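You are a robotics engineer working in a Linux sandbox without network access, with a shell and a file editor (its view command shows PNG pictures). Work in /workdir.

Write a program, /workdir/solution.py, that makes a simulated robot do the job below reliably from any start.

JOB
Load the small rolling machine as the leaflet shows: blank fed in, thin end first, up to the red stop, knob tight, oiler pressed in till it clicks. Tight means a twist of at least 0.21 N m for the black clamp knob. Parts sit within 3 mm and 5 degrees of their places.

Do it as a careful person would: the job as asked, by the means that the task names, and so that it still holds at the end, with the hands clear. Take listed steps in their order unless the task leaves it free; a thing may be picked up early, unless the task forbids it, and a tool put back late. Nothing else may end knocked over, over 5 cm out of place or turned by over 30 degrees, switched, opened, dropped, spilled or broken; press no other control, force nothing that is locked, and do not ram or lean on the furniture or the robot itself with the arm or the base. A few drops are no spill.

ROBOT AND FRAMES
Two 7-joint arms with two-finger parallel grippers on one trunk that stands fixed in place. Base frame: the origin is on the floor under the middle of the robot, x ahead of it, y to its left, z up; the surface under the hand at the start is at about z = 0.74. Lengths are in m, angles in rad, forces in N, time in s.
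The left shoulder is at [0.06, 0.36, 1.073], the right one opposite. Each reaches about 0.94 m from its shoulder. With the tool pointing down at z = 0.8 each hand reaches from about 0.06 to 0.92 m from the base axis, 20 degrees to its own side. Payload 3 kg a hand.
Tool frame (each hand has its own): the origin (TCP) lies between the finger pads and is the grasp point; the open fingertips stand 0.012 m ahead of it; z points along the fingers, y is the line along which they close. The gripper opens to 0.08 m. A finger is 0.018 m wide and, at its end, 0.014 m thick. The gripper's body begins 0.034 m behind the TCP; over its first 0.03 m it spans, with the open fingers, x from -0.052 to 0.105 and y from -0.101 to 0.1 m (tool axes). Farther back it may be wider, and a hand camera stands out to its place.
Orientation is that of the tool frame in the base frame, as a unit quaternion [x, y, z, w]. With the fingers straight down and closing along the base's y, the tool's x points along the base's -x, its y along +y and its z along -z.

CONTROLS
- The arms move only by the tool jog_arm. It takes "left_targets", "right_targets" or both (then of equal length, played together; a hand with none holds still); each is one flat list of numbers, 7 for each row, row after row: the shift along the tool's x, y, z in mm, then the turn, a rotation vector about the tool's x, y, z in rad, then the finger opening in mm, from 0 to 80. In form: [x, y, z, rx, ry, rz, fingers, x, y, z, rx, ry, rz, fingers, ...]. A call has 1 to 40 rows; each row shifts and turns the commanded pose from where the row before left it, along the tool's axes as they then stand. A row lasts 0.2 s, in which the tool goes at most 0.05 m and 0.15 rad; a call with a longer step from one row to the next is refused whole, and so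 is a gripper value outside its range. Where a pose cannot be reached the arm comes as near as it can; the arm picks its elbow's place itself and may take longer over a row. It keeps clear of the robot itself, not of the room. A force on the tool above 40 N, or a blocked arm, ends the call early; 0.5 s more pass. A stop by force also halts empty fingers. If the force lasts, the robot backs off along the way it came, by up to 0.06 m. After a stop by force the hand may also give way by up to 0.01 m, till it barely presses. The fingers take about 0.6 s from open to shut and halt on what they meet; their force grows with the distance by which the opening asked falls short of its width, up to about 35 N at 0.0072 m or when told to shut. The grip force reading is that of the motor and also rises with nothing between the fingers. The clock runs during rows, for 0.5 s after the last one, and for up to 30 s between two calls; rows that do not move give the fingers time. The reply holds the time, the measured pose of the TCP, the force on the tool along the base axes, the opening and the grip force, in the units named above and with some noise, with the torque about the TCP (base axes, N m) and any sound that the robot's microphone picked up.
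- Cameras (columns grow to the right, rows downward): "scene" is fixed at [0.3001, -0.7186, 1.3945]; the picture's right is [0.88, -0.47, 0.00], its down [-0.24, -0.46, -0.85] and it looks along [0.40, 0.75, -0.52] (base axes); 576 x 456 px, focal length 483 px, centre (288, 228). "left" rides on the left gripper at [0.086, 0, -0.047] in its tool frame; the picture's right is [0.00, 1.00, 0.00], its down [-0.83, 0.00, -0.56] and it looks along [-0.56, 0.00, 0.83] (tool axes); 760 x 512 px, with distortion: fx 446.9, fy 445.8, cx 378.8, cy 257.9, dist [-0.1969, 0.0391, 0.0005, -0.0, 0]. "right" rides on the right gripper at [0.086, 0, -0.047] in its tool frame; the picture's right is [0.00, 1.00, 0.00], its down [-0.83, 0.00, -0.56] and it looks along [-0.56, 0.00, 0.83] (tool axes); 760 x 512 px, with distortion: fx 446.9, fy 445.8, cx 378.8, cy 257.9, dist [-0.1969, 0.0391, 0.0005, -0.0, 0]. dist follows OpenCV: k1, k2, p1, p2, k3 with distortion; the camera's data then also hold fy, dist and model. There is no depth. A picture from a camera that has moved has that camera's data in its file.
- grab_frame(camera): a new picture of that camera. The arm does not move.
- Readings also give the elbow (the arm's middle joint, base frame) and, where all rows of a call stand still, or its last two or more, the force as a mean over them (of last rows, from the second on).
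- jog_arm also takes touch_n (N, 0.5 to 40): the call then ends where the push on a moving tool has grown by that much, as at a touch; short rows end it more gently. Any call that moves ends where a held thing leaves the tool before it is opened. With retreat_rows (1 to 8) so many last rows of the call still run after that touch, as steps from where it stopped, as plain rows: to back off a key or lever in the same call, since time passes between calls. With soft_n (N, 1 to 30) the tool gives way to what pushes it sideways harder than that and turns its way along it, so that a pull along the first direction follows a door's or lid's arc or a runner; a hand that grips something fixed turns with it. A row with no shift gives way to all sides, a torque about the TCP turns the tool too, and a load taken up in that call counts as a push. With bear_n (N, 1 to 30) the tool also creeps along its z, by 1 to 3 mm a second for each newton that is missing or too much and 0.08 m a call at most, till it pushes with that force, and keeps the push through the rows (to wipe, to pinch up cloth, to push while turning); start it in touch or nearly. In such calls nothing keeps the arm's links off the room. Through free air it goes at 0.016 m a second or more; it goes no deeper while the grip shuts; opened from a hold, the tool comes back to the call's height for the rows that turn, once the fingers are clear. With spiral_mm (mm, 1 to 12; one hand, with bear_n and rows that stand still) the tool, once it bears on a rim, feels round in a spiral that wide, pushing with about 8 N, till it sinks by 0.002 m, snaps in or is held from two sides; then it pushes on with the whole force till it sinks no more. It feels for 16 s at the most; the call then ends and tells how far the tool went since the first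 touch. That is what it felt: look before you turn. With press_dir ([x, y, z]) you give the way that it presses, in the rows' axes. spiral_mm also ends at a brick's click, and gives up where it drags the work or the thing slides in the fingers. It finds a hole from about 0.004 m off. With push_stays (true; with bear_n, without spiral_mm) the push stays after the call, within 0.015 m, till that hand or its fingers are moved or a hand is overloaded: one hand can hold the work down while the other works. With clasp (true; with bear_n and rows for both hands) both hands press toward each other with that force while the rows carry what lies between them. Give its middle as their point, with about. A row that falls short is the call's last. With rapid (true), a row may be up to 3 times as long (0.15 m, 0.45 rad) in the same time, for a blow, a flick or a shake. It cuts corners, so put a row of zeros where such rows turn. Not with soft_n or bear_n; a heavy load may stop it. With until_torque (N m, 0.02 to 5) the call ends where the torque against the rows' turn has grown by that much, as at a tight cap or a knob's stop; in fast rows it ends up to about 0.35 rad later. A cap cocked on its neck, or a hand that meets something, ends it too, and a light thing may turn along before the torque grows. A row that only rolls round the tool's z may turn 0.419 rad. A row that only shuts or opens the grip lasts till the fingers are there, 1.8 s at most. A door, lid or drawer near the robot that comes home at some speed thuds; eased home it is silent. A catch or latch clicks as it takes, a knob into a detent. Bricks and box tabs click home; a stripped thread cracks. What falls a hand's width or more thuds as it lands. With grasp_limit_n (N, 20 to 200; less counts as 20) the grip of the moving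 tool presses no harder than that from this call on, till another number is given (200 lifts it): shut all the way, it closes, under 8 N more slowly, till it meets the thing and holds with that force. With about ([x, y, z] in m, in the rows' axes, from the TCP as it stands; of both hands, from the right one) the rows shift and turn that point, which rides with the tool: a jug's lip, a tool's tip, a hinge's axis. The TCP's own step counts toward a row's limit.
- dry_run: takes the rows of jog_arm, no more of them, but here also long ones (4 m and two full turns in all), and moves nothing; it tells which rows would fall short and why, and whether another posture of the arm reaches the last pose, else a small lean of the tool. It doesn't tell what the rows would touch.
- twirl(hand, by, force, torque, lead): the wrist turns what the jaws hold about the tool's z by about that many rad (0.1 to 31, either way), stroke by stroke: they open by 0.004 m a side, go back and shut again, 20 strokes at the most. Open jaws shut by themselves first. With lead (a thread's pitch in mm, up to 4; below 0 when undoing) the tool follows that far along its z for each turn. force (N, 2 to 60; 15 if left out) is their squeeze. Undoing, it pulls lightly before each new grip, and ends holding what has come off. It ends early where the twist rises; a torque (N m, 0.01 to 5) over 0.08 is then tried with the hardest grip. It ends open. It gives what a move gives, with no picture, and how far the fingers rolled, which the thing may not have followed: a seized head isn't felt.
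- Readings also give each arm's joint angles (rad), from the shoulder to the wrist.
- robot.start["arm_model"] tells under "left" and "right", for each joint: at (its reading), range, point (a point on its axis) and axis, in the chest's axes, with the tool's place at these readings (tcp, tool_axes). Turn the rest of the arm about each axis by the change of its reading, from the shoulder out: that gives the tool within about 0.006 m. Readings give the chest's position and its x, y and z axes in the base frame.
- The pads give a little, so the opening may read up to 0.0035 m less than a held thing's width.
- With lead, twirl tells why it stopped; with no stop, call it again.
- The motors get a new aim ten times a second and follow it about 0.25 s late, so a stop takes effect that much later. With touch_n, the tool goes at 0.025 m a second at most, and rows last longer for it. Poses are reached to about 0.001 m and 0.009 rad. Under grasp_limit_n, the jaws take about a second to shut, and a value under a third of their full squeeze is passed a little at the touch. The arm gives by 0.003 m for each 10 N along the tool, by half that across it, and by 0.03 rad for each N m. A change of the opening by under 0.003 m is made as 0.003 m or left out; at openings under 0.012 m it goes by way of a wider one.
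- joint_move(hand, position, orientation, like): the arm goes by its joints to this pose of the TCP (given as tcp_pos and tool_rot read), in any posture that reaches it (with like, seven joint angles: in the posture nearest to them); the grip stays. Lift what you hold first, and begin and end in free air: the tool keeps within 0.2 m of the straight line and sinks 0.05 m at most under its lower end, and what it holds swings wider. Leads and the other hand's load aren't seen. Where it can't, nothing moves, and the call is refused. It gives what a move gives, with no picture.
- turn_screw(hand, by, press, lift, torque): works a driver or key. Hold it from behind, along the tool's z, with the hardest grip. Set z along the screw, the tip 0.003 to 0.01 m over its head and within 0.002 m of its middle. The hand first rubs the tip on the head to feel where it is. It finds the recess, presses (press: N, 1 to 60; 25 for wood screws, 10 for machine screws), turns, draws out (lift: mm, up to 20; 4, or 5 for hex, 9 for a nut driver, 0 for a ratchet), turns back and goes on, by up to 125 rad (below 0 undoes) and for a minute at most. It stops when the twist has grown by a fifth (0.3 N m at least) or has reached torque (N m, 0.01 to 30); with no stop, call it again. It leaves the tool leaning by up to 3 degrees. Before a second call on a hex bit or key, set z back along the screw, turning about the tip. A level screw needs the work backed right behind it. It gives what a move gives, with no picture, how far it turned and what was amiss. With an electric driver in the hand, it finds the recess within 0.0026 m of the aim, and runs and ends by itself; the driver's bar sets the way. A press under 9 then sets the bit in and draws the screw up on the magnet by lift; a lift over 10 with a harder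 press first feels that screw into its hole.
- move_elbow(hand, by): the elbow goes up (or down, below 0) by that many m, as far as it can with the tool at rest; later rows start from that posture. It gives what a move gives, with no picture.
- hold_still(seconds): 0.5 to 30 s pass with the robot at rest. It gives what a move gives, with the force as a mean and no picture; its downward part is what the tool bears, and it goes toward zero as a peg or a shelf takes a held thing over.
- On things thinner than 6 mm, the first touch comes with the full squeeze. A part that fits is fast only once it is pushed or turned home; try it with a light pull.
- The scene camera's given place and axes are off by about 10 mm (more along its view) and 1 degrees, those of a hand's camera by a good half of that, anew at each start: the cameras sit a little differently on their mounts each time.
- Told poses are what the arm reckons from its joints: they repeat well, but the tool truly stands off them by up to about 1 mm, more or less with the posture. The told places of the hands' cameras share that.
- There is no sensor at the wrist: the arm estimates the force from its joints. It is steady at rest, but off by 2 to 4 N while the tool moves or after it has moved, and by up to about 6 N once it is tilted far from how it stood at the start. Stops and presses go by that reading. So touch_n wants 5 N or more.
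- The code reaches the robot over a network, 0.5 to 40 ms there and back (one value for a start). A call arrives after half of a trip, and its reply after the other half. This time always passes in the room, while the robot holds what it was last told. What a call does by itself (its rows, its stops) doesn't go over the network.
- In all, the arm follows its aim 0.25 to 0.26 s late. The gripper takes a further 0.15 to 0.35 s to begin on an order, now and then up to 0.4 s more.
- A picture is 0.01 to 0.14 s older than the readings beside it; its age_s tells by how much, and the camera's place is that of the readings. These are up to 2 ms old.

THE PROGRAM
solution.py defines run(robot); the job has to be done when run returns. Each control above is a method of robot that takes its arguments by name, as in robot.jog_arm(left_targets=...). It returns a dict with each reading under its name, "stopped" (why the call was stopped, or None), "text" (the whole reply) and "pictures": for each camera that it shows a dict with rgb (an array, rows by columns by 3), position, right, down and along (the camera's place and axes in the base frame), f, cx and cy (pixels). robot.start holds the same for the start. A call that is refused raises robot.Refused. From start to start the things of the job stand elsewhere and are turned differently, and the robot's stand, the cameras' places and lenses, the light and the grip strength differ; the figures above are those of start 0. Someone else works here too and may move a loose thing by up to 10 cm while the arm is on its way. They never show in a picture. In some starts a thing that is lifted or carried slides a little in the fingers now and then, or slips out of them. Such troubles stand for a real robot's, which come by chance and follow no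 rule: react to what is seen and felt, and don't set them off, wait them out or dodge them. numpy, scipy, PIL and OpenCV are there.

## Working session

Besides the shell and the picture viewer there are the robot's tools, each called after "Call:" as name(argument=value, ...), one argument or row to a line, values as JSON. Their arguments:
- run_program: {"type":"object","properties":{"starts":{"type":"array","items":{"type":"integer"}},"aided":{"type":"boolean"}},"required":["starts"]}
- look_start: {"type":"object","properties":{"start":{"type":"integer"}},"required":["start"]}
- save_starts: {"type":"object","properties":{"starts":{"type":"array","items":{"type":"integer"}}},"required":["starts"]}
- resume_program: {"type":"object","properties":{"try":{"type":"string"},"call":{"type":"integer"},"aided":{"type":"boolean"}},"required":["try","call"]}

Start 0 reads:
t: 0.0
left_tcp_pos: [0.5862, 0.3208, 1.0893]
left_tool_rot: [0.0, 1.0, 0.0, 0.0]
left_force: [0.0, 0.0, 0.0]
left_torque: [0.0, 0.0, 0.0]
left_grip_width: 0.08
left_grip_force: 0.1
left_joint angles: [0.038, -0.073, 0.035, 2.107, 0.003, 1.107, 0.073]
left_elbow: [0.119, 0.3551, 1.3939]
right_tcp_pos: [0.5441, -0.1944, 1.1188]
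right_tool_rot: [0.001, 1.0, -0.005, -0.002]
right_force: [0.0, 0.0, 0.0]
right_torque: [0.0, 0.0, 0.0]
right_grip_width: 0.08
right_grip_force: 0.1
right_joint angles: [0.223, -0.138, 0.105, 2.103, 0.009, 1.182, 0.325]
right_elbow: [0.095, -0.343, 1.3971]
chest position: [0.0, -0.0, 1.073]
chest axes: [[1.0, 0.0, 0.0], [0.0, 1.0, 0.0], [0.0, 0.0, 1.0]]
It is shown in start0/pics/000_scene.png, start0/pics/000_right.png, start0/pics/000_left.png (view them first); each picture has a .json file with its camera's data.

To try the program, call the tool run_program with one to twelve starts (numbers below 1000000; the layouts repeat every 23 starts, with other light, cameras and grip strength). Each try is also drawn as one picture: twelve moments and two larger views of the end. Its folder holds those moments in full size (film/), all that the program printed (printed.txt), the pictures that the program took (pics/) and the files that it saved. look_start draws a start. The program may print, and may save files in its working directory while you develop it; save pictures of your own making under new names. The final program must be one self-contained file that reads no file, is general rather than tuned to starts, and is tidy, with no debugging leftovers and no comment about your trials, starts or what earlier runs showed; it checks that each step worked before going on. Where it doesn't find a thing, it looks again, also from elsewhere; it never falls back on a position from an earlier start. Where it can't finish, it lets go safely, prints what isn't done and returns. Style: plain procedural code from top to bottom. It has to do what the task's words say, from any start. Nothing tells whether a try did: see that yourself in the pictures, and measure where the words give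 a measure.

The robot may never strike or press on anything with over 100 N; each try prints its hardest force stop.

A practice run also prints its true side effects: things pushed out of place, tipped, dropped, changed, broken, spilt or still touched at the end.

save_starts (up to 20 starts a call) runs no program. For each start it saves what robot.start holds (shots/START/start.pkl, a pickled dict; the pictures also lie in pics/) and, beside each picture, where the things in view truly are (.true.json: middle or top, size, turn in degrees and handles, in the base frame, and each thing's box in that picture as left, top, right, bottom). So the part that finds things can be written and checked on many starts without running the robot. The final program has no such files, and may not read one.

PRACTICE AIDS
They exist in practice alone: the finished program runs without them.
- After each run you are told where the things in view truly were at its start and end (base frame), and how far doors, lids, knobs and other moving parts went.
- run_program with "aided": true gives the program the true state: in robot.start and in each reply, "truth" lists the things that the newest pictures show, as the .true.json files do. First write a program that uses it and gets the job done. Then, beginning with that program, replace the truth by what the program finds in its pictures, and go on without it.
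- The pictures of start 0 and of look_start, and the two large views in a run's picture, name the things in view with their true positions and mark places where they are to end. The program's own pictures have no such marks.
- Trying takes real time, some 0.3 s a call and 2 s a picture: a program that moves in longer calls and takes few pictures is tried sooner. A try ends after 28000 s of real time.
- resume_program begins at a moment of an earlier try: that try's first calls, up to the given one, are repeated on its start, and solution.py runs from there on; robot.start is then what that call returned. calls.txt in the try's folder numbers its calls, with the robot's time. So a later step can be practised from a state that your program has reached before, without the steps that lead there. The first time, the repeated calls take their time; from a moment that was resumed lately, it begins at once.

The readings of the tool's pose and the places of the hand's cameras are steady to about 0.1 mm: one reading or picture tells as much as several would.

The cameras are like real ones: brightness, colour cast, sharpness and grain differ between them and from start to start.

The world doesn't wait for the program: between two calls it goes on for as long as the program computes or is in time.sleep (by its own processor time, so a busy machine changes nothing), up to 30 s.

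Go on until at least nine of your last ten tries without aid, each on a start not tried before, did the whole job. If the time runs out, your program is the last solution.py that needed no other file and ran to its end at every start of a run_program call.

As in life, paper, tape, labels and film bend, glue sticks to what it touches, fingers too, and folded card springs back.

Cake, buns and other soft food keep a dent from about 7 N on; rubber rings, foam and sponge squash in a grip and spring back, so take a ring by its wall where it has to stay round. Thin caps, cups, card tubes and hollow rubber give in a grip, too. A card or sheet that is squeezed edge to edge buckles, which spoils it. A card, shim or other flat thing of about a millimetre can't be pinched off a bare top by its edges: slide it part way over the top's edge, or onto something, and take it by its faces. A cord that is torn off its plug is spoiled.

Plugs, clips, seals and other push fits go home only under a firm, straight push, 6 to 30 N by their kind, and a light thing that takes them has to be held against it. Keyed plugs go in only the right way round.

```bash
cd /workdir; ls -laR . | head -50; cat start0/pics/*.json; nproc; free -g; python3 -c "import cv2, scipy, numpy; print(cv2.__version__, scipy.__version__, numpy.__version__)"; pip list 2>/dev/null
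```

```text
.:
total 16
drwxr-xr-x  4 agent agent 4096 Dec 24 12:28 .
drwxr-xr-x 22 root  root  4096 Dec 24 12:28 ..
drwxr-xr-x  2 agent agent 4096 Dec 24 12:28 pics
drwxr-xr-x  3 agent agent 4096 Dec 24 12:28 start0

./pics:
total 8
drwxr-xr-x 2 agent agent 4096 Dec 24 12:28 .
drwxr-xr-x 4 agent agent 4096 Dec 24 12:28 ..

./start0:
total 12
drwxr-xr-x 3 agent agent 4096 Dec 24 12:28 .
drwxr-xr-x 4 agent agent 4096 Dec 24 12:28 ..
drwxr-xr-x 2 agent agent 4096 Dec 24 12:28 pics

./start0/pics:
total 1444
drwxr-xr-x 2 agent agent   4096 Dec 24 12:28 .
drwxr-xr-x 3 agent agent   4096 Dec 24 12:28 ..
-rw-r--r-- 1 agent agent    262 Jan  1  1970 000_left.json
-rw-r--r-- 1 agent agent 482941 Jan  1  1970 000_left.png
-rw-r--r-- 1 agent agent    272 Jan  1  1970 000_right.json
-rw-r--r-- 1 agent agent 554352 Jan  1  1970 000_right.png
-rw-r--r-- 1 agent agent    196 Jan  1  1970 000_scene.json
-rw-r--r-- 1 agent agent 417157 Jan  1  1970 000_scene.png
{"position": [0.5, 0.3196, 1.137], "right": [-0.001, 1.0, -0.0], "down": [0.827, 0.0008, 0.5621], "along": [0.5621, 0.0005, -0.827], "f": 446.9, "cx": 378.8, "cy": 257.9, "fy": 445.8, "dist": [-0.1969, 0.0391, 0.0005, -0.0, 0], "model": "radial", "age_s": 0.016}{"position": [0.4574, -0.1946, 1.1665], "right": [0.0009, 1.0, -0.008], "down": [0.8289, 0.0037, 0.5593], "along": [0.5594, -0.0071, -0.8289], "f": 446.9, "cx": 378.8, "cy": 257.9, "fy": 445.8, "dist": [-0.1969, 0.0391, 0.0005, -0.0, 0], "model": "radial", "age_s": 0.033}{"position": [0.3001, -0.7186, 1.3945], "right": [0.8835, -0.4684, 0.0], "down": [-0.2438, -0.4598, -0.8539], "along": [0.4, 0.7544, -0.5204], "f": 483.3, "cx": 288.0, "cy": 228.0, "age_s": 0.109}2
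               total        used        free      shared  buff/cache   available
Mem:               3           0           3           0           0           3
Swap:              0           0           0
4.12.0 1.16.1 2.3.5
```

View /workdir/start0/pics/000_scene.png

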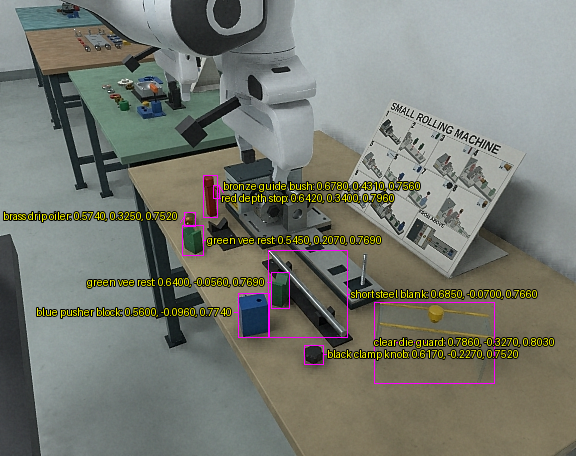

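View /workdir/start0/pics/000_right.png

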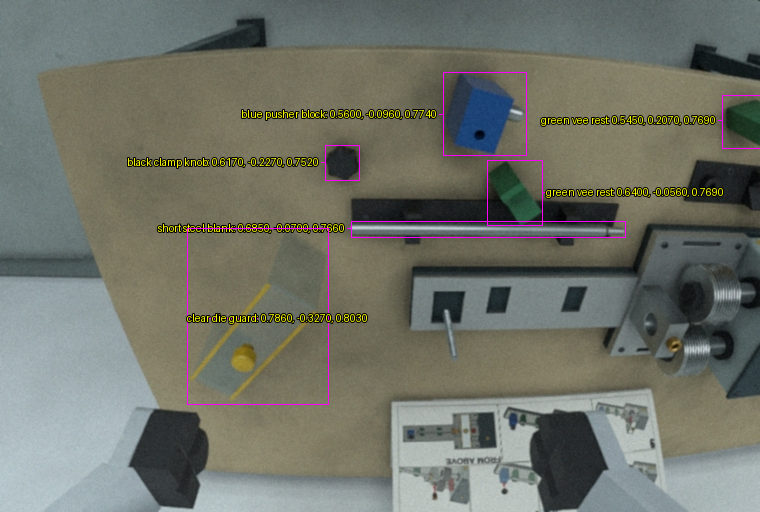

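View /workdir/start0/pics/000_left.png

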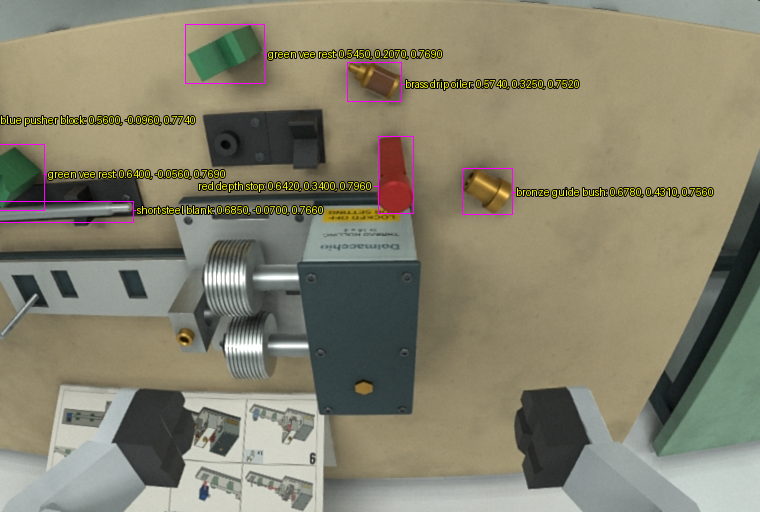

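Call:
save_starts(
  starts=[0,1,2,3,4,5,6,7,8,9,10,11],
)

```text
shots/0: start.pkl, pics/000_scene.true.json, pics/000_right.true.json, pics/000_left.true.json
shots/1: start.pkl, pics/000_scene.true.json, pics/000_right.true.json, pics/000_left.true.json
shots/2: start.pkl, pics/000_scene.true.json, pics/000_right.true.json, pics/000_left.true.json
shots/3: start.pkl, pics/000_scene.true.json, pics/000_right.true.json, pics/000_left.true.json
shots/4: start.pkl, pics/000_scene.true.json, pics/000_right.true.json, pics/000_left.true.json
shots/5: start.pkl, pics/000_scene.true.json, pics/000_right.true.json, pics/000_left.true.json
shots/6: start.pkl, pics/000_scene.true.json, pics/000_right.true.json, pics/000_left.true.json
shots/7: start.pkl, pics/000_scene.true.json, pics/000_right.true.json, pics/000_left.true.json
shots/8: start.pkl, pics/000_scene.true.json, pics/000_right.true.json, pics/000_left.true.json
shots/9: start.pkl, pics/000_scene.true.json, pics/000_right.true.json, pics/000_left.true.json
shots/10: start.pkl, pics/000_scene.true.json, pics/000_right.true.json, pics/000_left.true.json
shots/11: start.pkl, pics/000_scene.true.json, pics/000_right.true.json, pics/000_left.true.json
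```

```bash
cd /workdir; ls -R shots | head -40; cat shots/0/pics/*true.json shots/0/*true.json 2>/dev/null; python3 -m pip list 2>/dev/null; python3 --version; which gcc g++ cc; python3 -c "import matplotlib" 
```

```text
shots:
0
1
10
11
2
3
4
5
6
7
8
9

shots/0:
pics
start.pkl

shots/0/pics:
000_left.json
000_left.png
000_left.true.json
000_right.json
000_right.png
000_right.true.json
000_scene.json
000_scene.png
000_scene.true.json

shots/1:
pics
start.pkl

shots/1/pics:
000_left.json
000_left.png
000_left.true.json
000_right.json
000_right.png
000_right.true.json
{"time_s": 0.0, "things": [{"name": "green vee rest", "centre": [0.545, 0.207, 0.769], "size": [0.024, 0.04, 0.057], "yaw": -159.0, "tilt": 0, "foot_top_z": [0.74, 0.797], "box": [185, 24, 264, 83]}, {"name": "green vee rest", "centre": [0.64, -0.056, 0.769], "size": [0.024, 0.04, 0.057], "yaw": -49.0, "tilt": 0, "foot_top_z": [0.74, 0.797], "box": [-26, 144, 44, 210]}, {"name": "red depth stop", "centre": [0.642, 0.34, 0.796], "size": [0.026, 0.026, 0.112], "yaw": -84.0, "tilt": 0, "foot_top_z": [0.74, 0.852], "box": [378, 136, 413, 213]}, {"name": "bronze guide bush", "centre": [0.678, 0.431, 0.756], "size": [0.038, 0.034, 0.034], "yaw": 61.0, "tilt": 9, "foot_top_z": [0.736, 0.775], "box": [462, 168, 512, 214]}, {"name": "short steel blank", "centre": [0.685, -0.07, 0.766], "size": [0.3, 0.014, 0.014], "yaw": -90.0, "tilt": 0, "foot_top_z": [0.759, 0.773], "box": [-27, 201, 133, 222]}, {"name": "blue pusher block", "centre": [0.56, -0.096, 0.774], "size": [0.053, 0.05, 0.068], "yaw": -103.0, "tilt": 0, "foot_top_z": [0.74, 0.808], "box": [-21, 111, -16, 124]}, {"name": "clear die guard", "centre": [0.786, -0.327, 0.803], "size": [0.056, 0.178, 0.126], "yaw": -129.0, "tilt": 0, "foot_top_z": [0.74, 0.866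]}, {"name": "black clamp knob", "centre": [0.617, -0.227, 0.752], "size": [0.033, 0.033, 0.024], "yaw": -140.0, "tilt": 0, "foot_top_z": [0.74, 0.764]}, {"name": "brass drip oiler", "centre": [0.574, 0.325, 0.752], "size": [0.024, 0.024, 0.046], "yaw": -116.0, "tilt": 90, "foot_top_z": [0.74, 0.764], "box": [347, 62, 401, 101]}]}{"time_s": 0.0, "things": [{"name": "green vee rest", "centre": [0.545, 0.207, 0.769], "size": [0.024, 0.04, 0.057], "yaw": -159.0, "tilt": 0, "foot_top_z": [0.74, 0.797], "box": [722, 95, 780, 148]}, {"name": "green vee rest", "centre": [0.64, -0.056, 0.769], "size": [0.024, 0.04, 0.057], "yaw": -49.0, "tilt": 0, "foot_top_z": [0.74, 0.797], "box": [487, 160, 542, 225]}, {"name": "red depth stop", "centre": [0.642, 0.34, 0.796], "size": [0.026, 0.026, 0.112], "yaw": -84.0, "tilt": 0, "foot_top_z": [0.74, 0.852]}, {"name": "bronze guide bush", "centre": [0.678, 0.431, 0.756], "size": [0.038, 0.034, 0.034], "yaw": 61.0, "tilt": 9, "foot_top_z": [0.736, 0.775]}, {"name": "short steel blank", "centre": [0.685, -0.07, 0.766], "size": [0.3, 0.014, 0.014], "yaw": -90.0, "tilt": 0, "foot_top_z": [0.759, 0.773], "box": [351, 221, 625, 237]}, {"name": "blue pusher block", "centre": [0.56, -0.096, 0.774], "size": [0.053, 0.05, 0.068], "yaw": -103.0, "tilt": 0, "foot_top_z": [0.74, 0.808], "box": [443, 72, 526, 155]}, {"name": "clear die guard", "centre": [0.786, -0.327, 0.803], "size": [0.056, 0.178, 0.126], "yaw": -129.0, "tilt": 0, "foot_top_z": [0.74, 0.866], "box": [187, 228, 328, 404]}, {"name": "black clamp knob", "centre": [0.617, -0.227, 0.752], "size": [0.033, 0.033, 0.024], "yaw": -140.0, "tilt": 0, "foot_top_z": [0.74, 0.764], "box": [325, 145, 359, 180]}, {"name": "brass drip oiler", "centre": [0.574, 0.325, 0.752], "size": [0.024, 0.024, 0.046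], "yaw": -116.0, "tilt": 90, "foot_top_z": [0.74, 0.764]}]}{"time_s": 0.0, "things": [{"name": "green vee rest", "centre": [0.545, 0.207, 0.769], "size": [0.024, 0.04, 0.057], "yaw": -159.0, "tilt": 0, "foot_top_z": [0.74, 0.797], "box": [182, 225, 203, 255]}, {"name": "green vee rest", "centre": [0.64, -0.056, 0.769], "size": [0.024, 0.04, 0.057], "yaw": -49.0, "tilt": 0, "foot_top_z": [0.74, 0.797], "box": [271, 272, 289, 308]}, {"name": "red depth stop", "centre": [0.642, 0.34, 0.796], "size": [0.026, 0.026, 0.112], "yaw": -84.0, "tilt": 0, "foot_top_z": [0.74, 0.852], "box": [203, 175, 217, 217]}, {"name": "bronze guide bush", "centre": [0.678, 0.431, 0.756], "size": [0.038, 0.034, 0.034], "yaw": 61.0, "tilt": 9, "foot_top_z": [0.736, 0.775], "box": [213, 185, 219, 198]}, {"name": "short steel blank", "centre": [0.685, -0.07, 0.766], "size": [0.3, 0.014, 0.014], "yaw": -90.0, "tilt": 0, "foot_top_z": [0.759, 0.773], "box": [268, 250, 347, 337]}, {"name": "blue pusher block", "centre": [0.56, -0.096, 0.774], "size": [0.053, 0.05, 0.068], "yaw": -103.0, "tilt": 0, "foot_top_z": [0.74, 0.808], "box": [238, 293, 269, 337]}, {"name": "clear die guard", "centre": [0.786, -0.327, 0.803], "size": [0.056, 0.178, 0.126], "yaw": -129.0, "tilt": 0, "foot_top_z": [0.74, 0.866], "box": [374, 302, 494, 383]}, {"name": "black clamp knob", "centre": [0.617, -0.227, 0.752], "size": [0.033, 0.033, 0.024], "yaw": -140.0, "tilt": 0, "foot_top_z": [0.74, 0.764], "box": [304, 345, 323, 364]}, {"name": "brass drip oiler", "centre": [0.574, 0.325, 0.752], "size": [0.024, 0.024, 0.046], "yaw": -116.0, "tilt": 90, "foot_top_z": [0.74, 0.764], "box": [184, 212, 195, 226]}]}Python 3.13.15which: no gcc in (/usr/local/sbin:/usr/local/bin:/usr/sbin:/usr/bin:/sbin:/bin)
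which: no g++ in (/usr/local/sbin:/usr/local/bin:/usr/sbin:/usr/bin:/sbin:/bin)
which: no cc in (/usr/local/sbin:/usr/local/bin:/usr/sbin:/usr/bin:/sbin:/bin)
Traceback (most recent call last):
  File "<string>", line 1, in <module>
    import matplotlib
ModuleNotFoundError: No module named 'matplotlib'
```

```bash
cd /workdir; mkdir -p tools view; cat > tools/mont.py <<'E'
import sys, cv2, numpy as np
def mont(files, out, cols, scale=1.0, labels=None):
    ims=[cv2.imread(f) if isinstance(f,str) else f for f in files]
    ims=[cv2.resize(i,None,fx=scale,fy=scale,interpolation=cv2.INTER_AREA if scale<1 else cv2.INTER_CUBIC) for i in ims]
    h=max(i.shape[0] for i in ims); w=max(i.shape[1] for i in ims)
    rows=(len(ims)+cols-1)//cols
    M=np.zeros((rows*h,cols*w,3),np.uint8)
    for k,i in enumerate(ims):
        r,c=divmod(k,cols); M[r*h:r*h+i.shape[0],c*w:c*w+i.shape[1]]=i
        lab=labels[k] if labels else (files[k][-28:] if isinstance(files[k],str) else str(k))
        cv2.putText(M,lab,(c*w+4,r*h+14),cv2.FONT_HERSHEY_SIMPLEX,0.45,(0,255,255),1)
    cv2.imwrite(out,M)
if __name__=='__main__':
    mont(sys.argv[4:],sys.argv[1],int(sys.argv[2]),float(sys.argv[3]))
E
python3 tools/mont.py view/m.png 3 1 shots/{0,1,2,3,4,5,6,7,8}/pics/000_scene.png
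python3 - <<'E'
import pickle,json
d=pickle.load(open('/workdir/shots/0/start.pkl','rb'))
for k,v in d.items():
    if k!='pictures': print(k,v)
print({k:(v if k!='rgb' else v.shape) for k,v in d['pictures']['left'].items()})
for s in range(12):
    d=pickle.load(open(f'/workdir/shots/{s}/start.pkl','rb'))
    print(s,d['left_tcp_pos'],d['right_tcp_pos'],d['chest position'])
    T={}
    for c in ['scene','left','right']:
        for t in json.load(open(f'/workdir/shots/{s}/pics/000_{c}.true.json'))['things']:
            T[(t['name'],tuple(t['centre']))]=t
    for t in T.values(): print('   ',t['name'],t['centre'],t['size'],t['yaw'],t['tilt'])
E
```

```text
stopped None
text t: 0.0
left_tcp_pos: [0.5862, 0.3208, 1.0893]
left_tool_rot: [0.0, 1.0, 0.0, 0.0]
left_force: [0.0, 0.0, 0.0]
left_torque: [0.0, 0.0, 0.0]
left_grip_width: 0.08
left_grip_force: 0.1
left_joint angles: [0.038, -0.073, 0.035, 2.107, 0.003, 1.107, 0.073]
left_elbow: [0.119, 0.3551, 1.3939]
right_tcp_pos: [0.5441, -0.1944, 1.1188]
right_tool_rot: [0.001, 1.0, -0.005, -0.002]
right_force: [0.0, 0.0, 0.0]
right_torque: [0.0, 0.0, 0.0]
right_grip_width: 0.08
right_grip_force: 0.1
right_joint angles: [0.223, -0.138, 0.105, 2.103, 0.009, 1.182, 0.325]
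right_elbow: [0.095, -0.343, 1.3971]
chest position: [0.0, -0.0, 1.073]
chest axes: [[1.0, 0.0, 0.0], [0.0, 1.0, 0.0], [0.0, 0.0, 1.0]]
t 0.0
left_tcp_pos [0.5862, 0.3208, 1.0893]
left_tool_rot [0.0, 1.0, 0.0, 0.0]
left_force [0.0, 0.0, 0.0]
left_torque [0.0, 0.0, 0.0]
left_grip_width 0.08
left_grip_force 0.1
left_joint angles [0.038, -0.073, 0.035, 2.107, 0.003, 1.107, 0.073]
left_elbow [0.119, 0.3551, 1.3939]
right_tcp_pos [0.5441, -0.1944, 1.1188]
right_tool_rot [0.001, 1.0, -0.005, -0.002]
right_force [0.0, 0.0, 0.0]
right_torque [0.0, 0.0, 0.0]
right_grip_width 0.08
right_grip_force 0.1
right_joint angles [0.223, -0.138, 0.105, 2.103, 0.009, 1.182, 0.325]
right_elbow [0.095, -0.343, 1.3971]
chest position [0.0, -0.0, 1.073]
chest axes [[1.0, 0.0, 0.0], [0.0, 1.0, 0.0], [0.0, 0.0, 1.0]]
arm_model {'left': {'at': [0.03857, -0.0733, 0.03508, 2.10731, 0.00279, 1.10706, 0.07243], 'range': [[-2.86234, 2.86234], [-1.72788, 1.72788], [-2.86234, 2.86234], [0.10472, 3.03687], [-2.86234, 2.86234], [-0.57596, 3.12414], [-3.64774, 2.07694]], 'point': [[0.06, 0.36, 0.0], [0.06, 0.36, 0.0], [0.0369, 0.3609, 0.3152], [0.1189, 0.3548, 0.3212], [0.4983, 0.3271, 0.2234], [0.4983, 0.3271, 0.2234], [0.5861, 0.3207, 0.1164]], 'axis': [[0.0, 0.0, -1.0], [0.0386, 0.9993, 0.0], [0.0732, -0.0028, -0.9973], [0.0736, 0.9973, 0.0026], [-0.8922, 0.0647, 0.4469], [0.0724, 0.9974, 0.0001], [-0.0005, 0.0, 1.0]], 'slides': [False, False, False, False, False, False, False], 'tcp': [0.5862, 0.3207, 0.0164], 'tool_axes': [[-1.0, 0.0, -0.0005], [0.0, 1.0, 0.0], [0.0005, 0.0, -1.0]]}, 'right': {'at': [0.2227, -0.13858, 0.10402, 2.10242, 0.00838, 1.18229, 0.32446], 'range': [[-2.86234, 2.86234], [-1.72788, 1.72788], [-2.86234, 2.86234], [0.10472, 3.03687], [-2.86234, 2.86234], [-0.57596, 3.12414], [-3.64774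, 2.07694]], 'point': [[0.06, -0.36, 0.0], [0.06, -0.36, 0.0], [0.0174, -0.3696, 0.313], [0.0948, -0.3433, 0.3243], [0.4611, -0.2207, 0.2532], [0.4611, -0.2207, 0.2532], [0.5443, -0.1936, 0.1457]], 'axis': [[0.0, 0.0, 1.0], [-0.221, 0.9753, 0.0], [-0.1347, -0.0305, 0.9904], [-0.32, 0.9473, -0.0143], [0.8767, 0.2903, -0.3836], [-0.317, 0.9484, -0.0066], [-0.0029, -0.0079, -1.0]], 'slides': [False, False, False, False, False, False, False], 'tcp': [0.544, -0.1944, 0.0457], 'tool_axes': [[-1.0, 0.0019, 0.0028], [0.0019, 1.0, -0.0079], [-0.0029, -0.0079, -1.0]]}}
{'position': array([0.5   , 0.3196, 1.137 ]), 'right': array([-0.001,  1.   , -0.   ]), 'down': array([8.270e-01, 8.000e-04, 5.621e-01]), 'along': array([ 5.621e-01,  5.000e-04, -8.270e-01]), 'f': 446.9, 'cx': 378.8, 'cy': 257.9, 'fy': 445.8, 'dist': array([-0.1969,  0.0391,  0.0005, -0.    ,  0.    ]), 'model': 'radial', 'age_s': 0.016, 'rgb': (512, 760, 3)}
0 [0.5862, 0.3208, 1.0893] [0.5441, -0.1944, 1.1188] [0.0, -0.0, 1.073]
    green vee rest [0.545, 0.207, 0.769] [0.024, 0.04, 0.057] -159.0 0
    green vee rest [0.64, -0.056, 0.769] [0.024, 0.04, 0.057] -49.0 0
    red depth stop [0.642, 0.34, 0.796] [0.026, 0.026, 0.112] -84.0 0
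    bronze guide bush [0.678, 0.431, 0.756] [0.038, 0.034, 0.034] 61.0 9
    short steel blank [0.685, -0.07, 0.766] [0.3, 0.014, 0.014] -90.0 0
    blue pusher block [0.56, -0.096, 0.774] [0.053, 0.05, 0.068] -103.0 0
    clear die guard [0.786, -0.327, 0.803] [0.056, 0.178, 0.126] -129.0 0
    black clamp knob [0.617, -0.227, 0.752] [0.033, 0.033, 0.024] -140.0 0
    brass drip oiler [0.574, 0.325, 0.752] [0.024, 0.024, 0.046] -116.0 90
1 [0.3317, 0.0521, 1.1196] [0.4766, -0.3637, 1.0709] [0.0, 0.0, 1.073]
    green vee rest [0.665, -0.221, 0.769] [0.024, 0.04, 0.057] 178.0 0
    green vee rest [0.593, -0.16, 0.769] [0.024, 0.04, 0.057] 134.0 0
    red depth stop [0.603, 0.07, 0.796] [0.026, 0.026, 0.112] -114.0 0
    bronze guide bush [0.657, -0.014, 0.756] [0.038, 0.034, 0.034] -107.0 9
    short steel blank [0.735, -0.22, 0.766] [0.3, 0.014, 0.014] -90.0 0
    blue pusher block [0.681, -0.108, 0.774] [0.053, 0.05, 0.068] 93.0 0
    clear die guard [0.804, -0.496, 0.803] [0.056, 0.178, 0.126] 45.0 0
    black clamp knob [0.777, -0.2, 0.752] [0.033, 0.033, 0.024] 34.0 0
    brass drip oiler [0.704, 0.035, 0.756] [0.024, 0.024, 0.046] -32.0 90
2 [0.4791, 0.2972, 1.1401] [0.5984, -0.1492, 1.0423] [0.0001, 0.0001, 1.073]
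    green vee rest [0.61, 0.148, 0.769] [0.024, 0.04, 0.057] -47.0 0
    green vee rest [0.642, 0.072, 0.769] [0.024, 0.04, 0.057] 26.0 0
    red depth stop [0.622, 0.384, 0.796] [0.026, 0.026, 0.112] -76.0 0
    bronze guide bush [0.582, 0.234, 0.756] [0.038, 0.034, 0.034] -100.0 9
    short steel blank [0.685, -0.02, 0.766] [0.3, 0.014, 0.014] -90.0 0
    blue pusher block [0.597, -0.025, 0.774] [0.053, 0.05, 0.068] 55.0 0
    clear die guard [0.834, -0.305, 0.803] [0.056, 0.178, 0.126] -6.0 0
    black clamp knob [0.547, 0.102, 0.752] [0.033, 0.033, 0.024] -96.0 0
    brass drip oiler [0.556, 0.311, 0.752] [0.024, 0.024, 0.046] -109.0 90
3 [0.3348, -0.0283, 1.1232] [0.3518, -0.4105, 1.1343] [-0.0, -0.0002, 1.0731]
    green vee rest [0.727, -0.443, 0.769] [0.024, 0.04, 0.057] 23.0 0
    green vee rest [0.884, -0.43, 0.769] [0.024, 0.04, 0.057] 110.0 0
    red depth stop [0.753, 0.047, 0.796] [0.026, 0.026, 0.112] -83.0 0
    bronze guide bush [0.611, -0.222, 0.756] [0.038, 0.034, 0.034] -125.0 9
    short steel blank [0.685, -0.42, 0.766] [0.3, 0.014, 0.014] -90.0 0
    blue pusher block [0.614, -0.383, 0.774] [0.053, 0.05, 0.068] -176.0 0
    clear die guard [0.804, -0.564, 0.803] [0.056, 0.178, 0.126] -99.0 0
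    black clamp knob [0.663, -0.614, 0.752] [0.033, 0.033, 0.024] -145.0 0
    brass drip oiler [0.541, -0.233, 0.752] [0.024, 0.024, 0.046] 0.0 90
4 [0.5898, 0.23, 1.0378] [0.491, -0.2136, 1.0335] [-0.0001, 0.0001, 1.0731]
    green vee rest [0.615, 0.012, 0.769] [0.024, 0.04, 0.057] 96.0 0
    green vee rest [0.682, -0.006, 0.769] [0.024, 0.04, 0.057] -17.0 0
    red depth stop [0.622, 0.295, 0.796] [0.026, 0.026, 0.112] -88.0 0
    bronze guide bush [0.603, 0.124, 0.756] [0.038, 0.034, 0.034] -5.0 9
    short steel blank [0.735, -0.07, 0.766] [0.3, 0.014, 0.014] -90.0 0
    blue pusher block [0.608, -0.194, 0.774] [0.053, 0.05, 0.068] 151.0 0
    clear die guard [0.826, -0.313, 0.803] [0.056, 0.178, 0.126] -70.0 0
    black clamp knob [0.601, -0.108, 0.752] [0.033, 0.033, 0.024] -6.0 0
    brass drip oiler [0.673, 0.124, 0.752] [0.024, 0.024, 0.046] -47.0 90
5 [0.4367, 0.274, 1.0713] [0.5619, -0.1829, 1.0841] [0.0001, -0.0001, 1.0729]
    green vee rest [0.57, 0.213, 0.769] [0.024, 0.04, 0.057] 169.0 0
    green vee rest [0.616, 0.014, 0.769] [0.024, 0.04, 0.057] 101.0 0
    red depth stop [0.763, 0.469, 0.796] [0.026, 0.026, 0.112] -123.0 0
    bronze guide bush [0.578, 0.356, 0.756] [0.038, 0.034, 0.034] 145.0 9
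    short steel blank [0.685, -0.02, 0.766] [0.3, 0.014, 0.014] -90.0 0
    blue pusher block [0.668, -0.23, 0.774] [0.053, 0.05, 0.068] 98.0 0
    clear die guard [0.815, -0.273, 0.803] [0.056, 0.178, 0.126] 98.0 0
    black clamp knob [0.87, -0.113, 0.752] [0.033, 0.033, 0.024] -81.0 0
    brass drip oiler [0.609, -0.15, 0.752] [0.024, 0.024, 0.046] -17.0 90
6 [0.3332, 0.0367, 1.1352] [0.3981, -0.3508, 1.1281] [0.0002, 0.0001, 1.0731]
    green vee rest [0.573, -0.009, 0.769] [0.024, 0.04, 0.057] 11.0 0
    green vee rest [0.534, 0.13, 0.769] [0.024, 0.04, 0.057] -75.0 0
    red depth stop [0.571, 0.181, 0.796] [0.026, 0.026, 0.112] -93.0 0
    bronze guide bush [0.597, -0.141, 0.756] [0.038, 0.034, 0.034] -30.0 9
    short steel blank [0.685, -0.22, 0.766] [0.3, 0.014, 0.014] -90.0 0
    blue pusher block [0.611, -0.401, 0.774] [0.053, 0.05, 0.068] 21.0 0
    clear die guard [0.775, -0.489, 0.803] [0.056, 0.178, 0.126] -51.0 0
    black clamp knob [0.574, -0.246, 0.752] [0.033, 0.033, 0.024] 99.0 0
    brass drip oiler [0.576, -0.314, 0.752] [0.024, 0.024, 0.046] 73.0 90
7 [0.4952, 0.2328, 1.0786] [0.536, -0.1764, 1.0631] [-0.0, -0.0, 1.0731]
    green vee rest [0.609, 0.335, 0.769] [0.024, 0.04, 0.057] -104.0 0
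    green vee rest [0.698, -0.356, 0.769] [0.024, 0.04, 0.057] -86.0 0
    red depth stop [0.724, 0.364, 0.796] [0.026, 0.026, 0.112] -77.0 0
    bronze guide bush [0.614, 0.064, 0.756] [0.038, 0.034, 0.034] -10.0 9
    short steel blank [0.609, -0.188, 0.747] [0.3, 0.014, 0.014] -101.0 0
    blue pusher block [0.555, 0.161, 0.774] [0.053, 0.05, 0.068] 180.0 0
    clear die guard [0.802, -0.24, 0.803] [0.056, 0.178, 0.126] -54.0 0
    black clamp knob [0.537, -0.191, 0.752] [0.033, 0.033, 0.024] 140.0 0
    brass drip oiler [0.555, 0.029, 0.752] [0.024, 0.024, 0.046] -8.0 90
8 [0.477, 0.2009, 1.1258] [0.5037, -0.2523, 1.0334] [0.0001, 0.0001, 1.0731]
    green vee rest [0.598, -0.02, 0.769] [0.024, 0.04, 0.057] 157.0 0
    green vee rest [0.627, 0.344, 0.769] [0.024, 0.04, 0.057] 72.0 0
    red depth stop [0.558, 0.232, 0.796] [0.026, 0.026, 0.112] -76.0 0
    bronze guide bush [0.578, 0.116, 0.756] [0.038, 0.034, 0.034] 105.0 9
    short steel blank [0.685, -0.07, 0.766] [0.3, 0.014, 0.014] -90.0 0
    blue pusher block [0.605, -0.185, 0.774] [0.053, 0.05, 0.068] -123.0 0
    clear die guard [0.727, -0.333, 0.803] [0.056, 0.178, 0.126] -169.0 0
    black clamp knob [0.81, -0.26, 0.752] [0.033, 0.033, 0.024] 165.0 0
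    brass drip oiler [0.725, -0.011, 0.752] [0.024, 0.024, 0.046] -179.0 90
9 [0.523, 0.295, 1.082] [0.5776, -0.2659, 1.0582] [0.0002, 0.0002, 1.073]
    green vee rest [0.61, 0.174, 0.769] [0.024, 0.04, 0.057] -166.0 0
    green vee rest [0.646, -0.156, 0.769] [0.024, 0.04, 0.057] 15.0 0
    red depth stop [0.666, 0.342, 0.796] [0.026, 0.026, 0.112] -108.0 0
    bronze guide bush [0.613, 0.314, 0.756] [0.038, 0.034, 0.034] 120.0 9
    short steel blank [0.735, -0.07, 0.766] [0.3, 0.014, 0.014] -90.0 0
    blue pusher block [0.634, -0.062, 0.774] [0.053, 0.05, 0.068] 2.0 0
    clear die guard [0.784, -0.366, 0.803] [0.056, 0.178, 0.126] -31.0 0
    black clamp knob [0.631, 0.017, 0.752] [0.033, 0.033, 0.024] 46.0 0
    brass drip oiler [0.682, 0.11, 0.752] [0.024, 0.024, 0.046] 79.0 90
10 [0.4734, 0.2386, 1.1394] [0.5008, -0.2213, 1.1065] [0.0, -0.0001, 1.073]
    green vee rest [0.556, 0.245, 0.769] [0.024, 0.04, 0.057] 8.0 0
    green vee rest [0.561, -0.155, 0.769] [0.024, 0.04, 0.057] 173.0 0
    red depth stop [0.637, 0.331, 0.796] [0.026, 0.026, 0.112] -115.0 0
    bronze guide bush [0.612, 0.074, 0.756] [0.038, 0.034, 0.034] 80.0 9
    short steel blank [0.685, -0.07, 0.766] [0.3, 0.014, 0.014] -90.0 0
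    blue pusher block [0.625, -0.04, 0.774] [0.053, 0.05, 0.068] 63.0 0
    clear die guard [0.82, -0.189, 0.803] [0.056, 0.178, 0.126] -103.0 0
    black clamp knob [0.615, -0.207, 0.752] [0.033, 0.033, 0.024] -88.0 0
    brass drip oiler [0.729, -0.085, 0.752] [0.024, 0.024, 0.046] 165.0 90
11 [0.5174, 0.2012, 1.118] [0.4357, -0.2831, 1.0992] [-0.0, 0.0001, 1.0729]
    green vee rest [0.628, -0.113, 0.769] [0.024, 0.04, 0.057] 19.0 0
    green vee rest [0.543, 0.21, 0.769] [0.024, 0.04, 0.057] -1.0 0
    red depth stop [0.578, 0.285, 0.796] [0.026, 0.026, 0.112] -120.0 0
    bronze guide bush [0.655, 0.394, 0.756] [0.038, 0.034, 0.034] -12.0 9
    short steel blank [0.685, -0.12, 0.766] [0.3, 0.014, 0.014] -90.0 0
    blue pusher block [0.595, 0.011, 0.774] [0.053, 0.05, 0.068] 2.0 0
    clear die guard [0.842, -0.361, 0.803] [0.056, 0.178, 0.126] -37.0 0
    black clamp knob [0.598, -0.327, 0.752] [0.033, 0.033, 0.024] -122.0 0
    brass drip oiler [0.566, -0.13, 0.752] [0.024, 0.024, 0.046] -30.0 90
```

View /workdir/view/m.png

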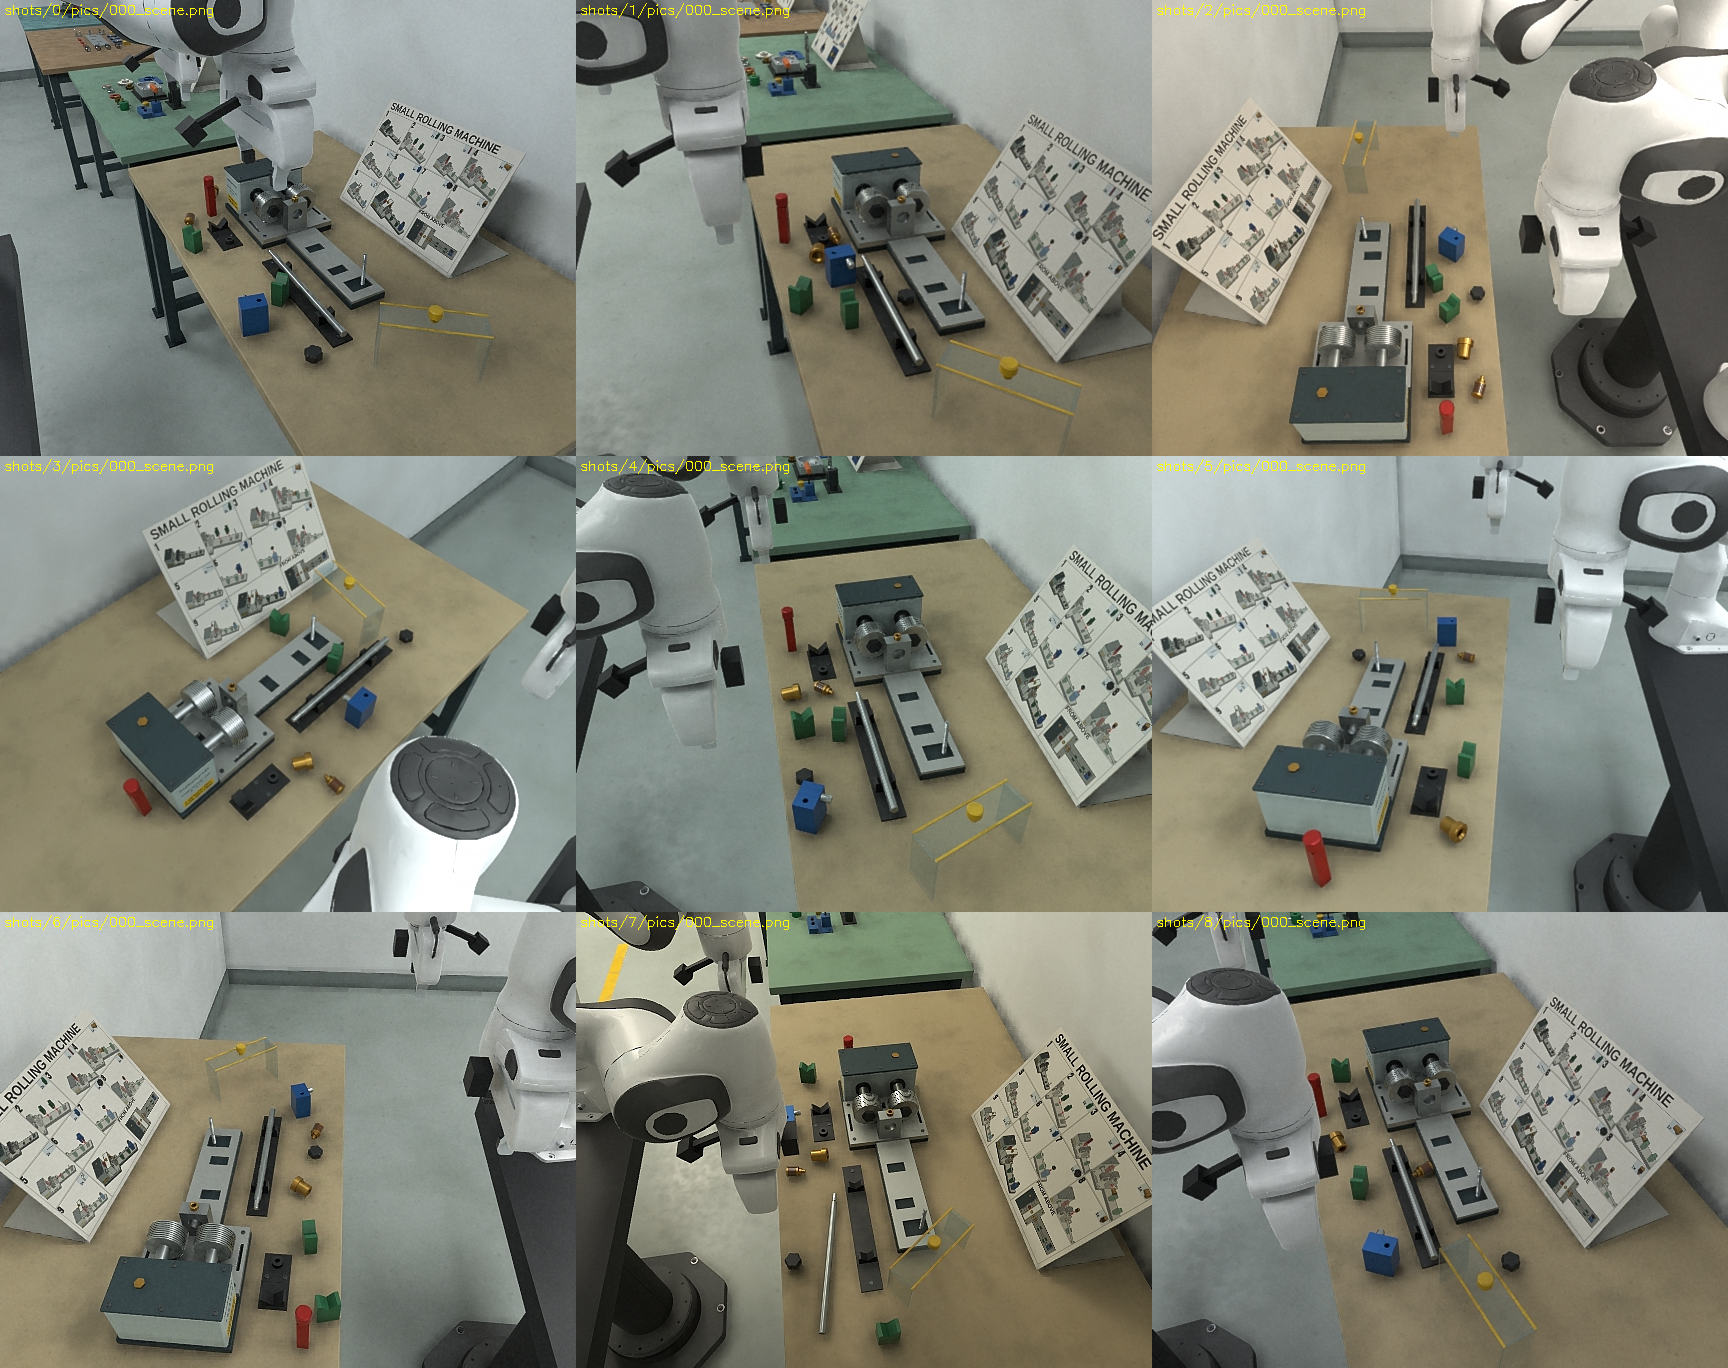

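```bash
cd /workdir; mkdir -p dev; cat > dev/base0.py <<'E'
import numpy as np, cv2, pickle
from scipy.spatial.transform import Rotation as Rot
DOWN=np.array([[-1.,0,0],[0,1,0],[0,0,-1]])
S={}
def rz(a): return Rot.from_euler('z',a,degrees=True).as_matrix()
def ry(a): return Rot.from_euler('y',a,degrees=True).as_matrix()
def rx(a): return Rot.from_euler('x',a,degrees=True).as_matrix()
def pose(h):
    r=S['r']; return np.array(r[h+'_tcp_pos'],float), Rot.from_quat(r[h+'_tool_rot']).as_matrix()
def rows_to(p0,R0,p1,R1,g,step=0.04,ang=0.13):
    rv=Rot.from_matrix(R0.T@R1).as_rotvec()
    n=max(1,int(np.ceil(max(np.linalg.norm(p1-p0)/step,np.linalg.norm(rv)/ang))))
    out=[];R=R0
    for i in range(n):
        d=R.T@(p1-p0)/n
        out.append([*(d*1000),*(rv/n),g]); R=R@Rot.from_rotvec(rv/n).as_matrix()
    return out
def goto(h,p,R,g=80,**kw):
    p0,R0=pose(h)
    rows=rows_to(p0,R0,np.array(p,float),R,g)
    for i in range(0,len(rows),40):
        S['r']=S['robot'].jog_arm(**{h+'_targets':[float(v) for r in rows[i:i+40] for v in r]},**kw)
    p1,R1=pose(h)
    print('goto',h,np.round(p,4),'err',np.round((p1-p)*1000,1),np.round(np.degrees(Rot.from_matrix(R1@R.T).as_rotvec()),2),S['r']['stopped'],list(S['r'].get('pictures',{})))
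    return S['r']
def cam_pose(c,look,up_hint):
    "tool pose that puts the camera at c looking at look; picture-down along up_hint"
    a=np.array(look,float)-c; a/=np.linalg.norm(a)
    d=np.array(up_hint,float); d-=a*(d@a); d/=np.linalg.norm(d)
    r=np.cross(d,a)
    C=np.array([[0,1,0],[-0.827,0,-0.562],[-0.562,0,0.827]]).T
    R=np.array([r,d,a]).T@C.T
    u,_,vt=np.linalg.svd(R);R=u@vt
    return np.array(c)-R@np.array([0.086,0,-0.047]),R
def snap(cam,name):
    r=S['robot'].grab_frame(camera=cam)
    pickle.dump(r,open(name+'.pkl','wb'))
    return r
E
cat dev/base0.py > solution.py; cat >> solution.py <<'E'
def run(robot):
    S['robot']=robot;S['r']=robot.start
    import os; print(os.getcwd(), os.listdir('.'))
    print([m for m in dir(robot)])
    for k,(c,l) in enumerate([((0.70,-0.02,1.08),(0.98,-0.02,0.86)),((0.80,-0.10,1.03),(0.99,-0.10,0.88)),((0.80,0.04,1.03),(0.99,0.04,0.88))]):
        p,R=cam_pose(np.array(c),l,(1,0,1))
        print(p)
        r=goto('right',p,R)
        print(r['text'])
        r=snap('right',f'leaf{k}')
        print(r['text'])
E
```

```text
(no output)
```

Call:
run_program(
  starts=[0],
)

```text
start 0: the program ran to its end; ended at 6 s after 6 calls; force stops 0; side effects: none; picture: runs/002_start0/film.png
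truly, at the start (base frame, m): green vee rest middle [0.545, 0.207, 0.769], turned -159.0 degrees; green vee rest middle [0.64, -0.056, 0.769], turned -49.0 degrees; red depth stop middle [0.642, 0.34, 0.796], turned -84.0 degrees; bronze guide bush middle [0.678, 0.431, 0.756], turned 61.0 degrees; short steel blank middle [0.685, -0.07, 0.766], turned -90.0 degrees; blue pusher block middle [0.56, -0.096, 0.774], turned -103.0 degrees; clear die guard middle [0.786, -0.327, 0.803], turned -129.0 degrees; black clamp knob middle [0.617, -0.227, 0.752], turned -140.0 degrees; brass drip oiler middle [0.574, 0.325, 0.752], turned -116.0 degrees
truly, at the end (base frame, m): green vee rest middle [0.545, 0.207, 0.769], turned -159.0 degrees; green vee rest middle [0.64, -0.056, 0.769], turned -49.0 degrees; red depth stop middle [0.642, 0.34, 0.796], turned -84.0 degrees; bronze guide bush middle [0.678, 0.431, 0.756], turned 61.0 degrees; short steel blank middle [0.685, -0.07, 0.766], turned -90.0 degrees; blue pusher block middle [0.56, -0.096, 0.774], turned -103.0 degrees; clear die guard middle [0.786, -0.327, 0.803], turned -129.0 degrees; black clamp knob middle [0.617, -0.227, 0.752], turned -140.0 degrees; brass drip oiler middle [0.574, 0.325, 0.752], turned -116.0 degrees; leaflet middle [1.088, 0.042, 0.873], turned -89.0 degrees
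_pos: [0.796, -0.0206, 1.0624]
right_tool_rot: [0.002, 0.988, -0.001, 0.151]
right_force: [0.4, -1.2, -3.6]
right_torque: [0.18, 0.05, 0.04]
right_grip_width: 0.08
right_grip_force: 0.0
right_joint angles: [0.393, 0.763, 0.11, 1.04, -0.241, 1.079, 0.552]
right_elbow: [0.3128, -0.245, 1.245]
right joints allow a turn about the tool's z of: [1.571, -4.363]
chest position: [0.0, -0.0, 1.073]
chest axes: [[1.0, 0.0, 0.0], [0.0, 1.0, 0.0], [0.0, 0.0, 1.0]]
taken
[ 0.89615653 -0.1         1.01105479]
goto right [ 0.8962 -0.1     1.0111] err [-33.5  25.9  16.6] [ 0.13 -0.43 -0.1 ] None []
t: 4.4
left_tcp_pos: [0.5863, 0.3207, 1.0893]
left_tool_rot: [0.0, 1.0, 0.0, 0.0]
left_force: [-1.1, -0.3, 1.8]
left_torque: [-0.08, -0.08, 0.03]
left_grip_width: 0.08
left_grip_force: 0.1
left_joint angles: [0.038, -0.073, 0.035, 2.107, 0.003, 1.107, 0.073]
left_elbow: [0.119, 0.3551, 1.3939]
right_tcp_pos: [0.8627, -0.0741, 1.0277]
right_tool_rot: [0.001, 0.988, 0.001, 0.156]
right_force: [-0.7, -0.4, -1.5]
right_torque: [-0.03, 0.01, 0.13]
right_grip_width: 0.08
right_grip_force: 0.1
right_joint angles: [0.34, 1.133, 0.086, 0.478, -0.195, 1.241, 0.403]
right_elbow: [0.3599, -0.246, 1.1319]
right hand out of reach, approached as far as the arm can: row 3 (row 3: the arm is stretched; short by 0.012 m and 0.0 rad)
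right joints allow a turn about the tool's z of: [1.745, -4.014]
chest position: [0.0, -0.0, 1.073]
chest axes: [[1.0, 0.0, 0.0], [0.0, 1.0, 0.0], [0.0, 0.0, 1.0]]
taken
[0.89615653 0.04       1.01105479]
goto right [0.8962 0.04   1.0111] err [ -33.6 -112.7   15.5] [ 0.13 -0.43 -0.1 ] None []
t: 6.0
left_tcp_pos: [0.5862, 0.3208, 1.0893]
left_tool_rot: [0.0, 1.0, 0.0, 0.0]
left_force: [-1.1, -0.4, 1.9]
left_torque: [-0.07, -0.08, 0.04]
left_grip_width: 0.08
left_grip_force: 0.0
left_joint angles: [0.038, -0.073, 0.035, 2.107, 0.003, 1.107, 0.073]
left_elbow: [0.119, 0.3551, 1.3939]
right_tcp_pos: [0.8626, -0.0727, 1.0266]
right_tool_rot: [0.001, 0.988, 0.001, 0.156]
right_force: [0.0, -0.9, -0.5]
right_torque: [0.08, 0.01, 0.06]
right_grip_width: 0.08
right_grip_force: 0.1
right_joint angles: [0.342, 1.131, 0.086, 0.485, -0.195, 1.237, 0.407]
right_elbow: [0.36, -0.246, 1.1331]
right hand out of reach, approached as far as the arm can: row 1 (row 1: the arm is stretched; short by 0.029 m and 0.0 rad)
right joints allow a turn about the tool's z of: [1.745, -4.014]
chest position: [0.0, -0.0, 1.073]
chest axes: [[1.0, 0.0, 0.0], [0.0, 1.0, 0.0], [0.0, 0.0, 1.0]]
taken
```

Call:
save_starts(
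  starts=[12,13,14,15,16,17,18,19,20,21,22],
)

```text
shots/12: start.pkl, pics/000_scene.true.json, pics/000_right.true.json, pics/000_left.true.json
shots/13: start.pkl, pics/000_scene.true.json, pics/000_right.true.json, pics/000_left.true.json
shots/14: start.pkl, pics/000_scene.true.json, pics/000_right.true.json, pics/000_left.true.json
shots/15: start.pkl, pics/000_scene.true.json, pics/000_right.true.json, pics/000_left.true.json
shots/16: start.pkl, pics/000_scene.true.json, pics/000_right.true.json, pics/000_left.true.json
shots/17: start.pkl, pics/000_scene.true.json, pics/000_right.true.json, pics/000_left.true.json
shots/18: start.pkl, pics/000_scene.true.json, pics/000_right.true.json, pics/000_left.true.json
shots/19: start.pkl, pics/000_scene.true.json, pics/000_right.true.json, pics/000_left.true.json
shots/20: start.pkl, pics/000_scene.true.json, pics/000_right.true.json, pics/000_left.true.json
shots/21: start.pkl, pics/000_scene.true.json, pics/000_right.true.json, pics/000_left.true.json
shots/22: start.pkl, pics/000_scene.true.json, pics/000_right.true.json, pics/000_left.true.json
```

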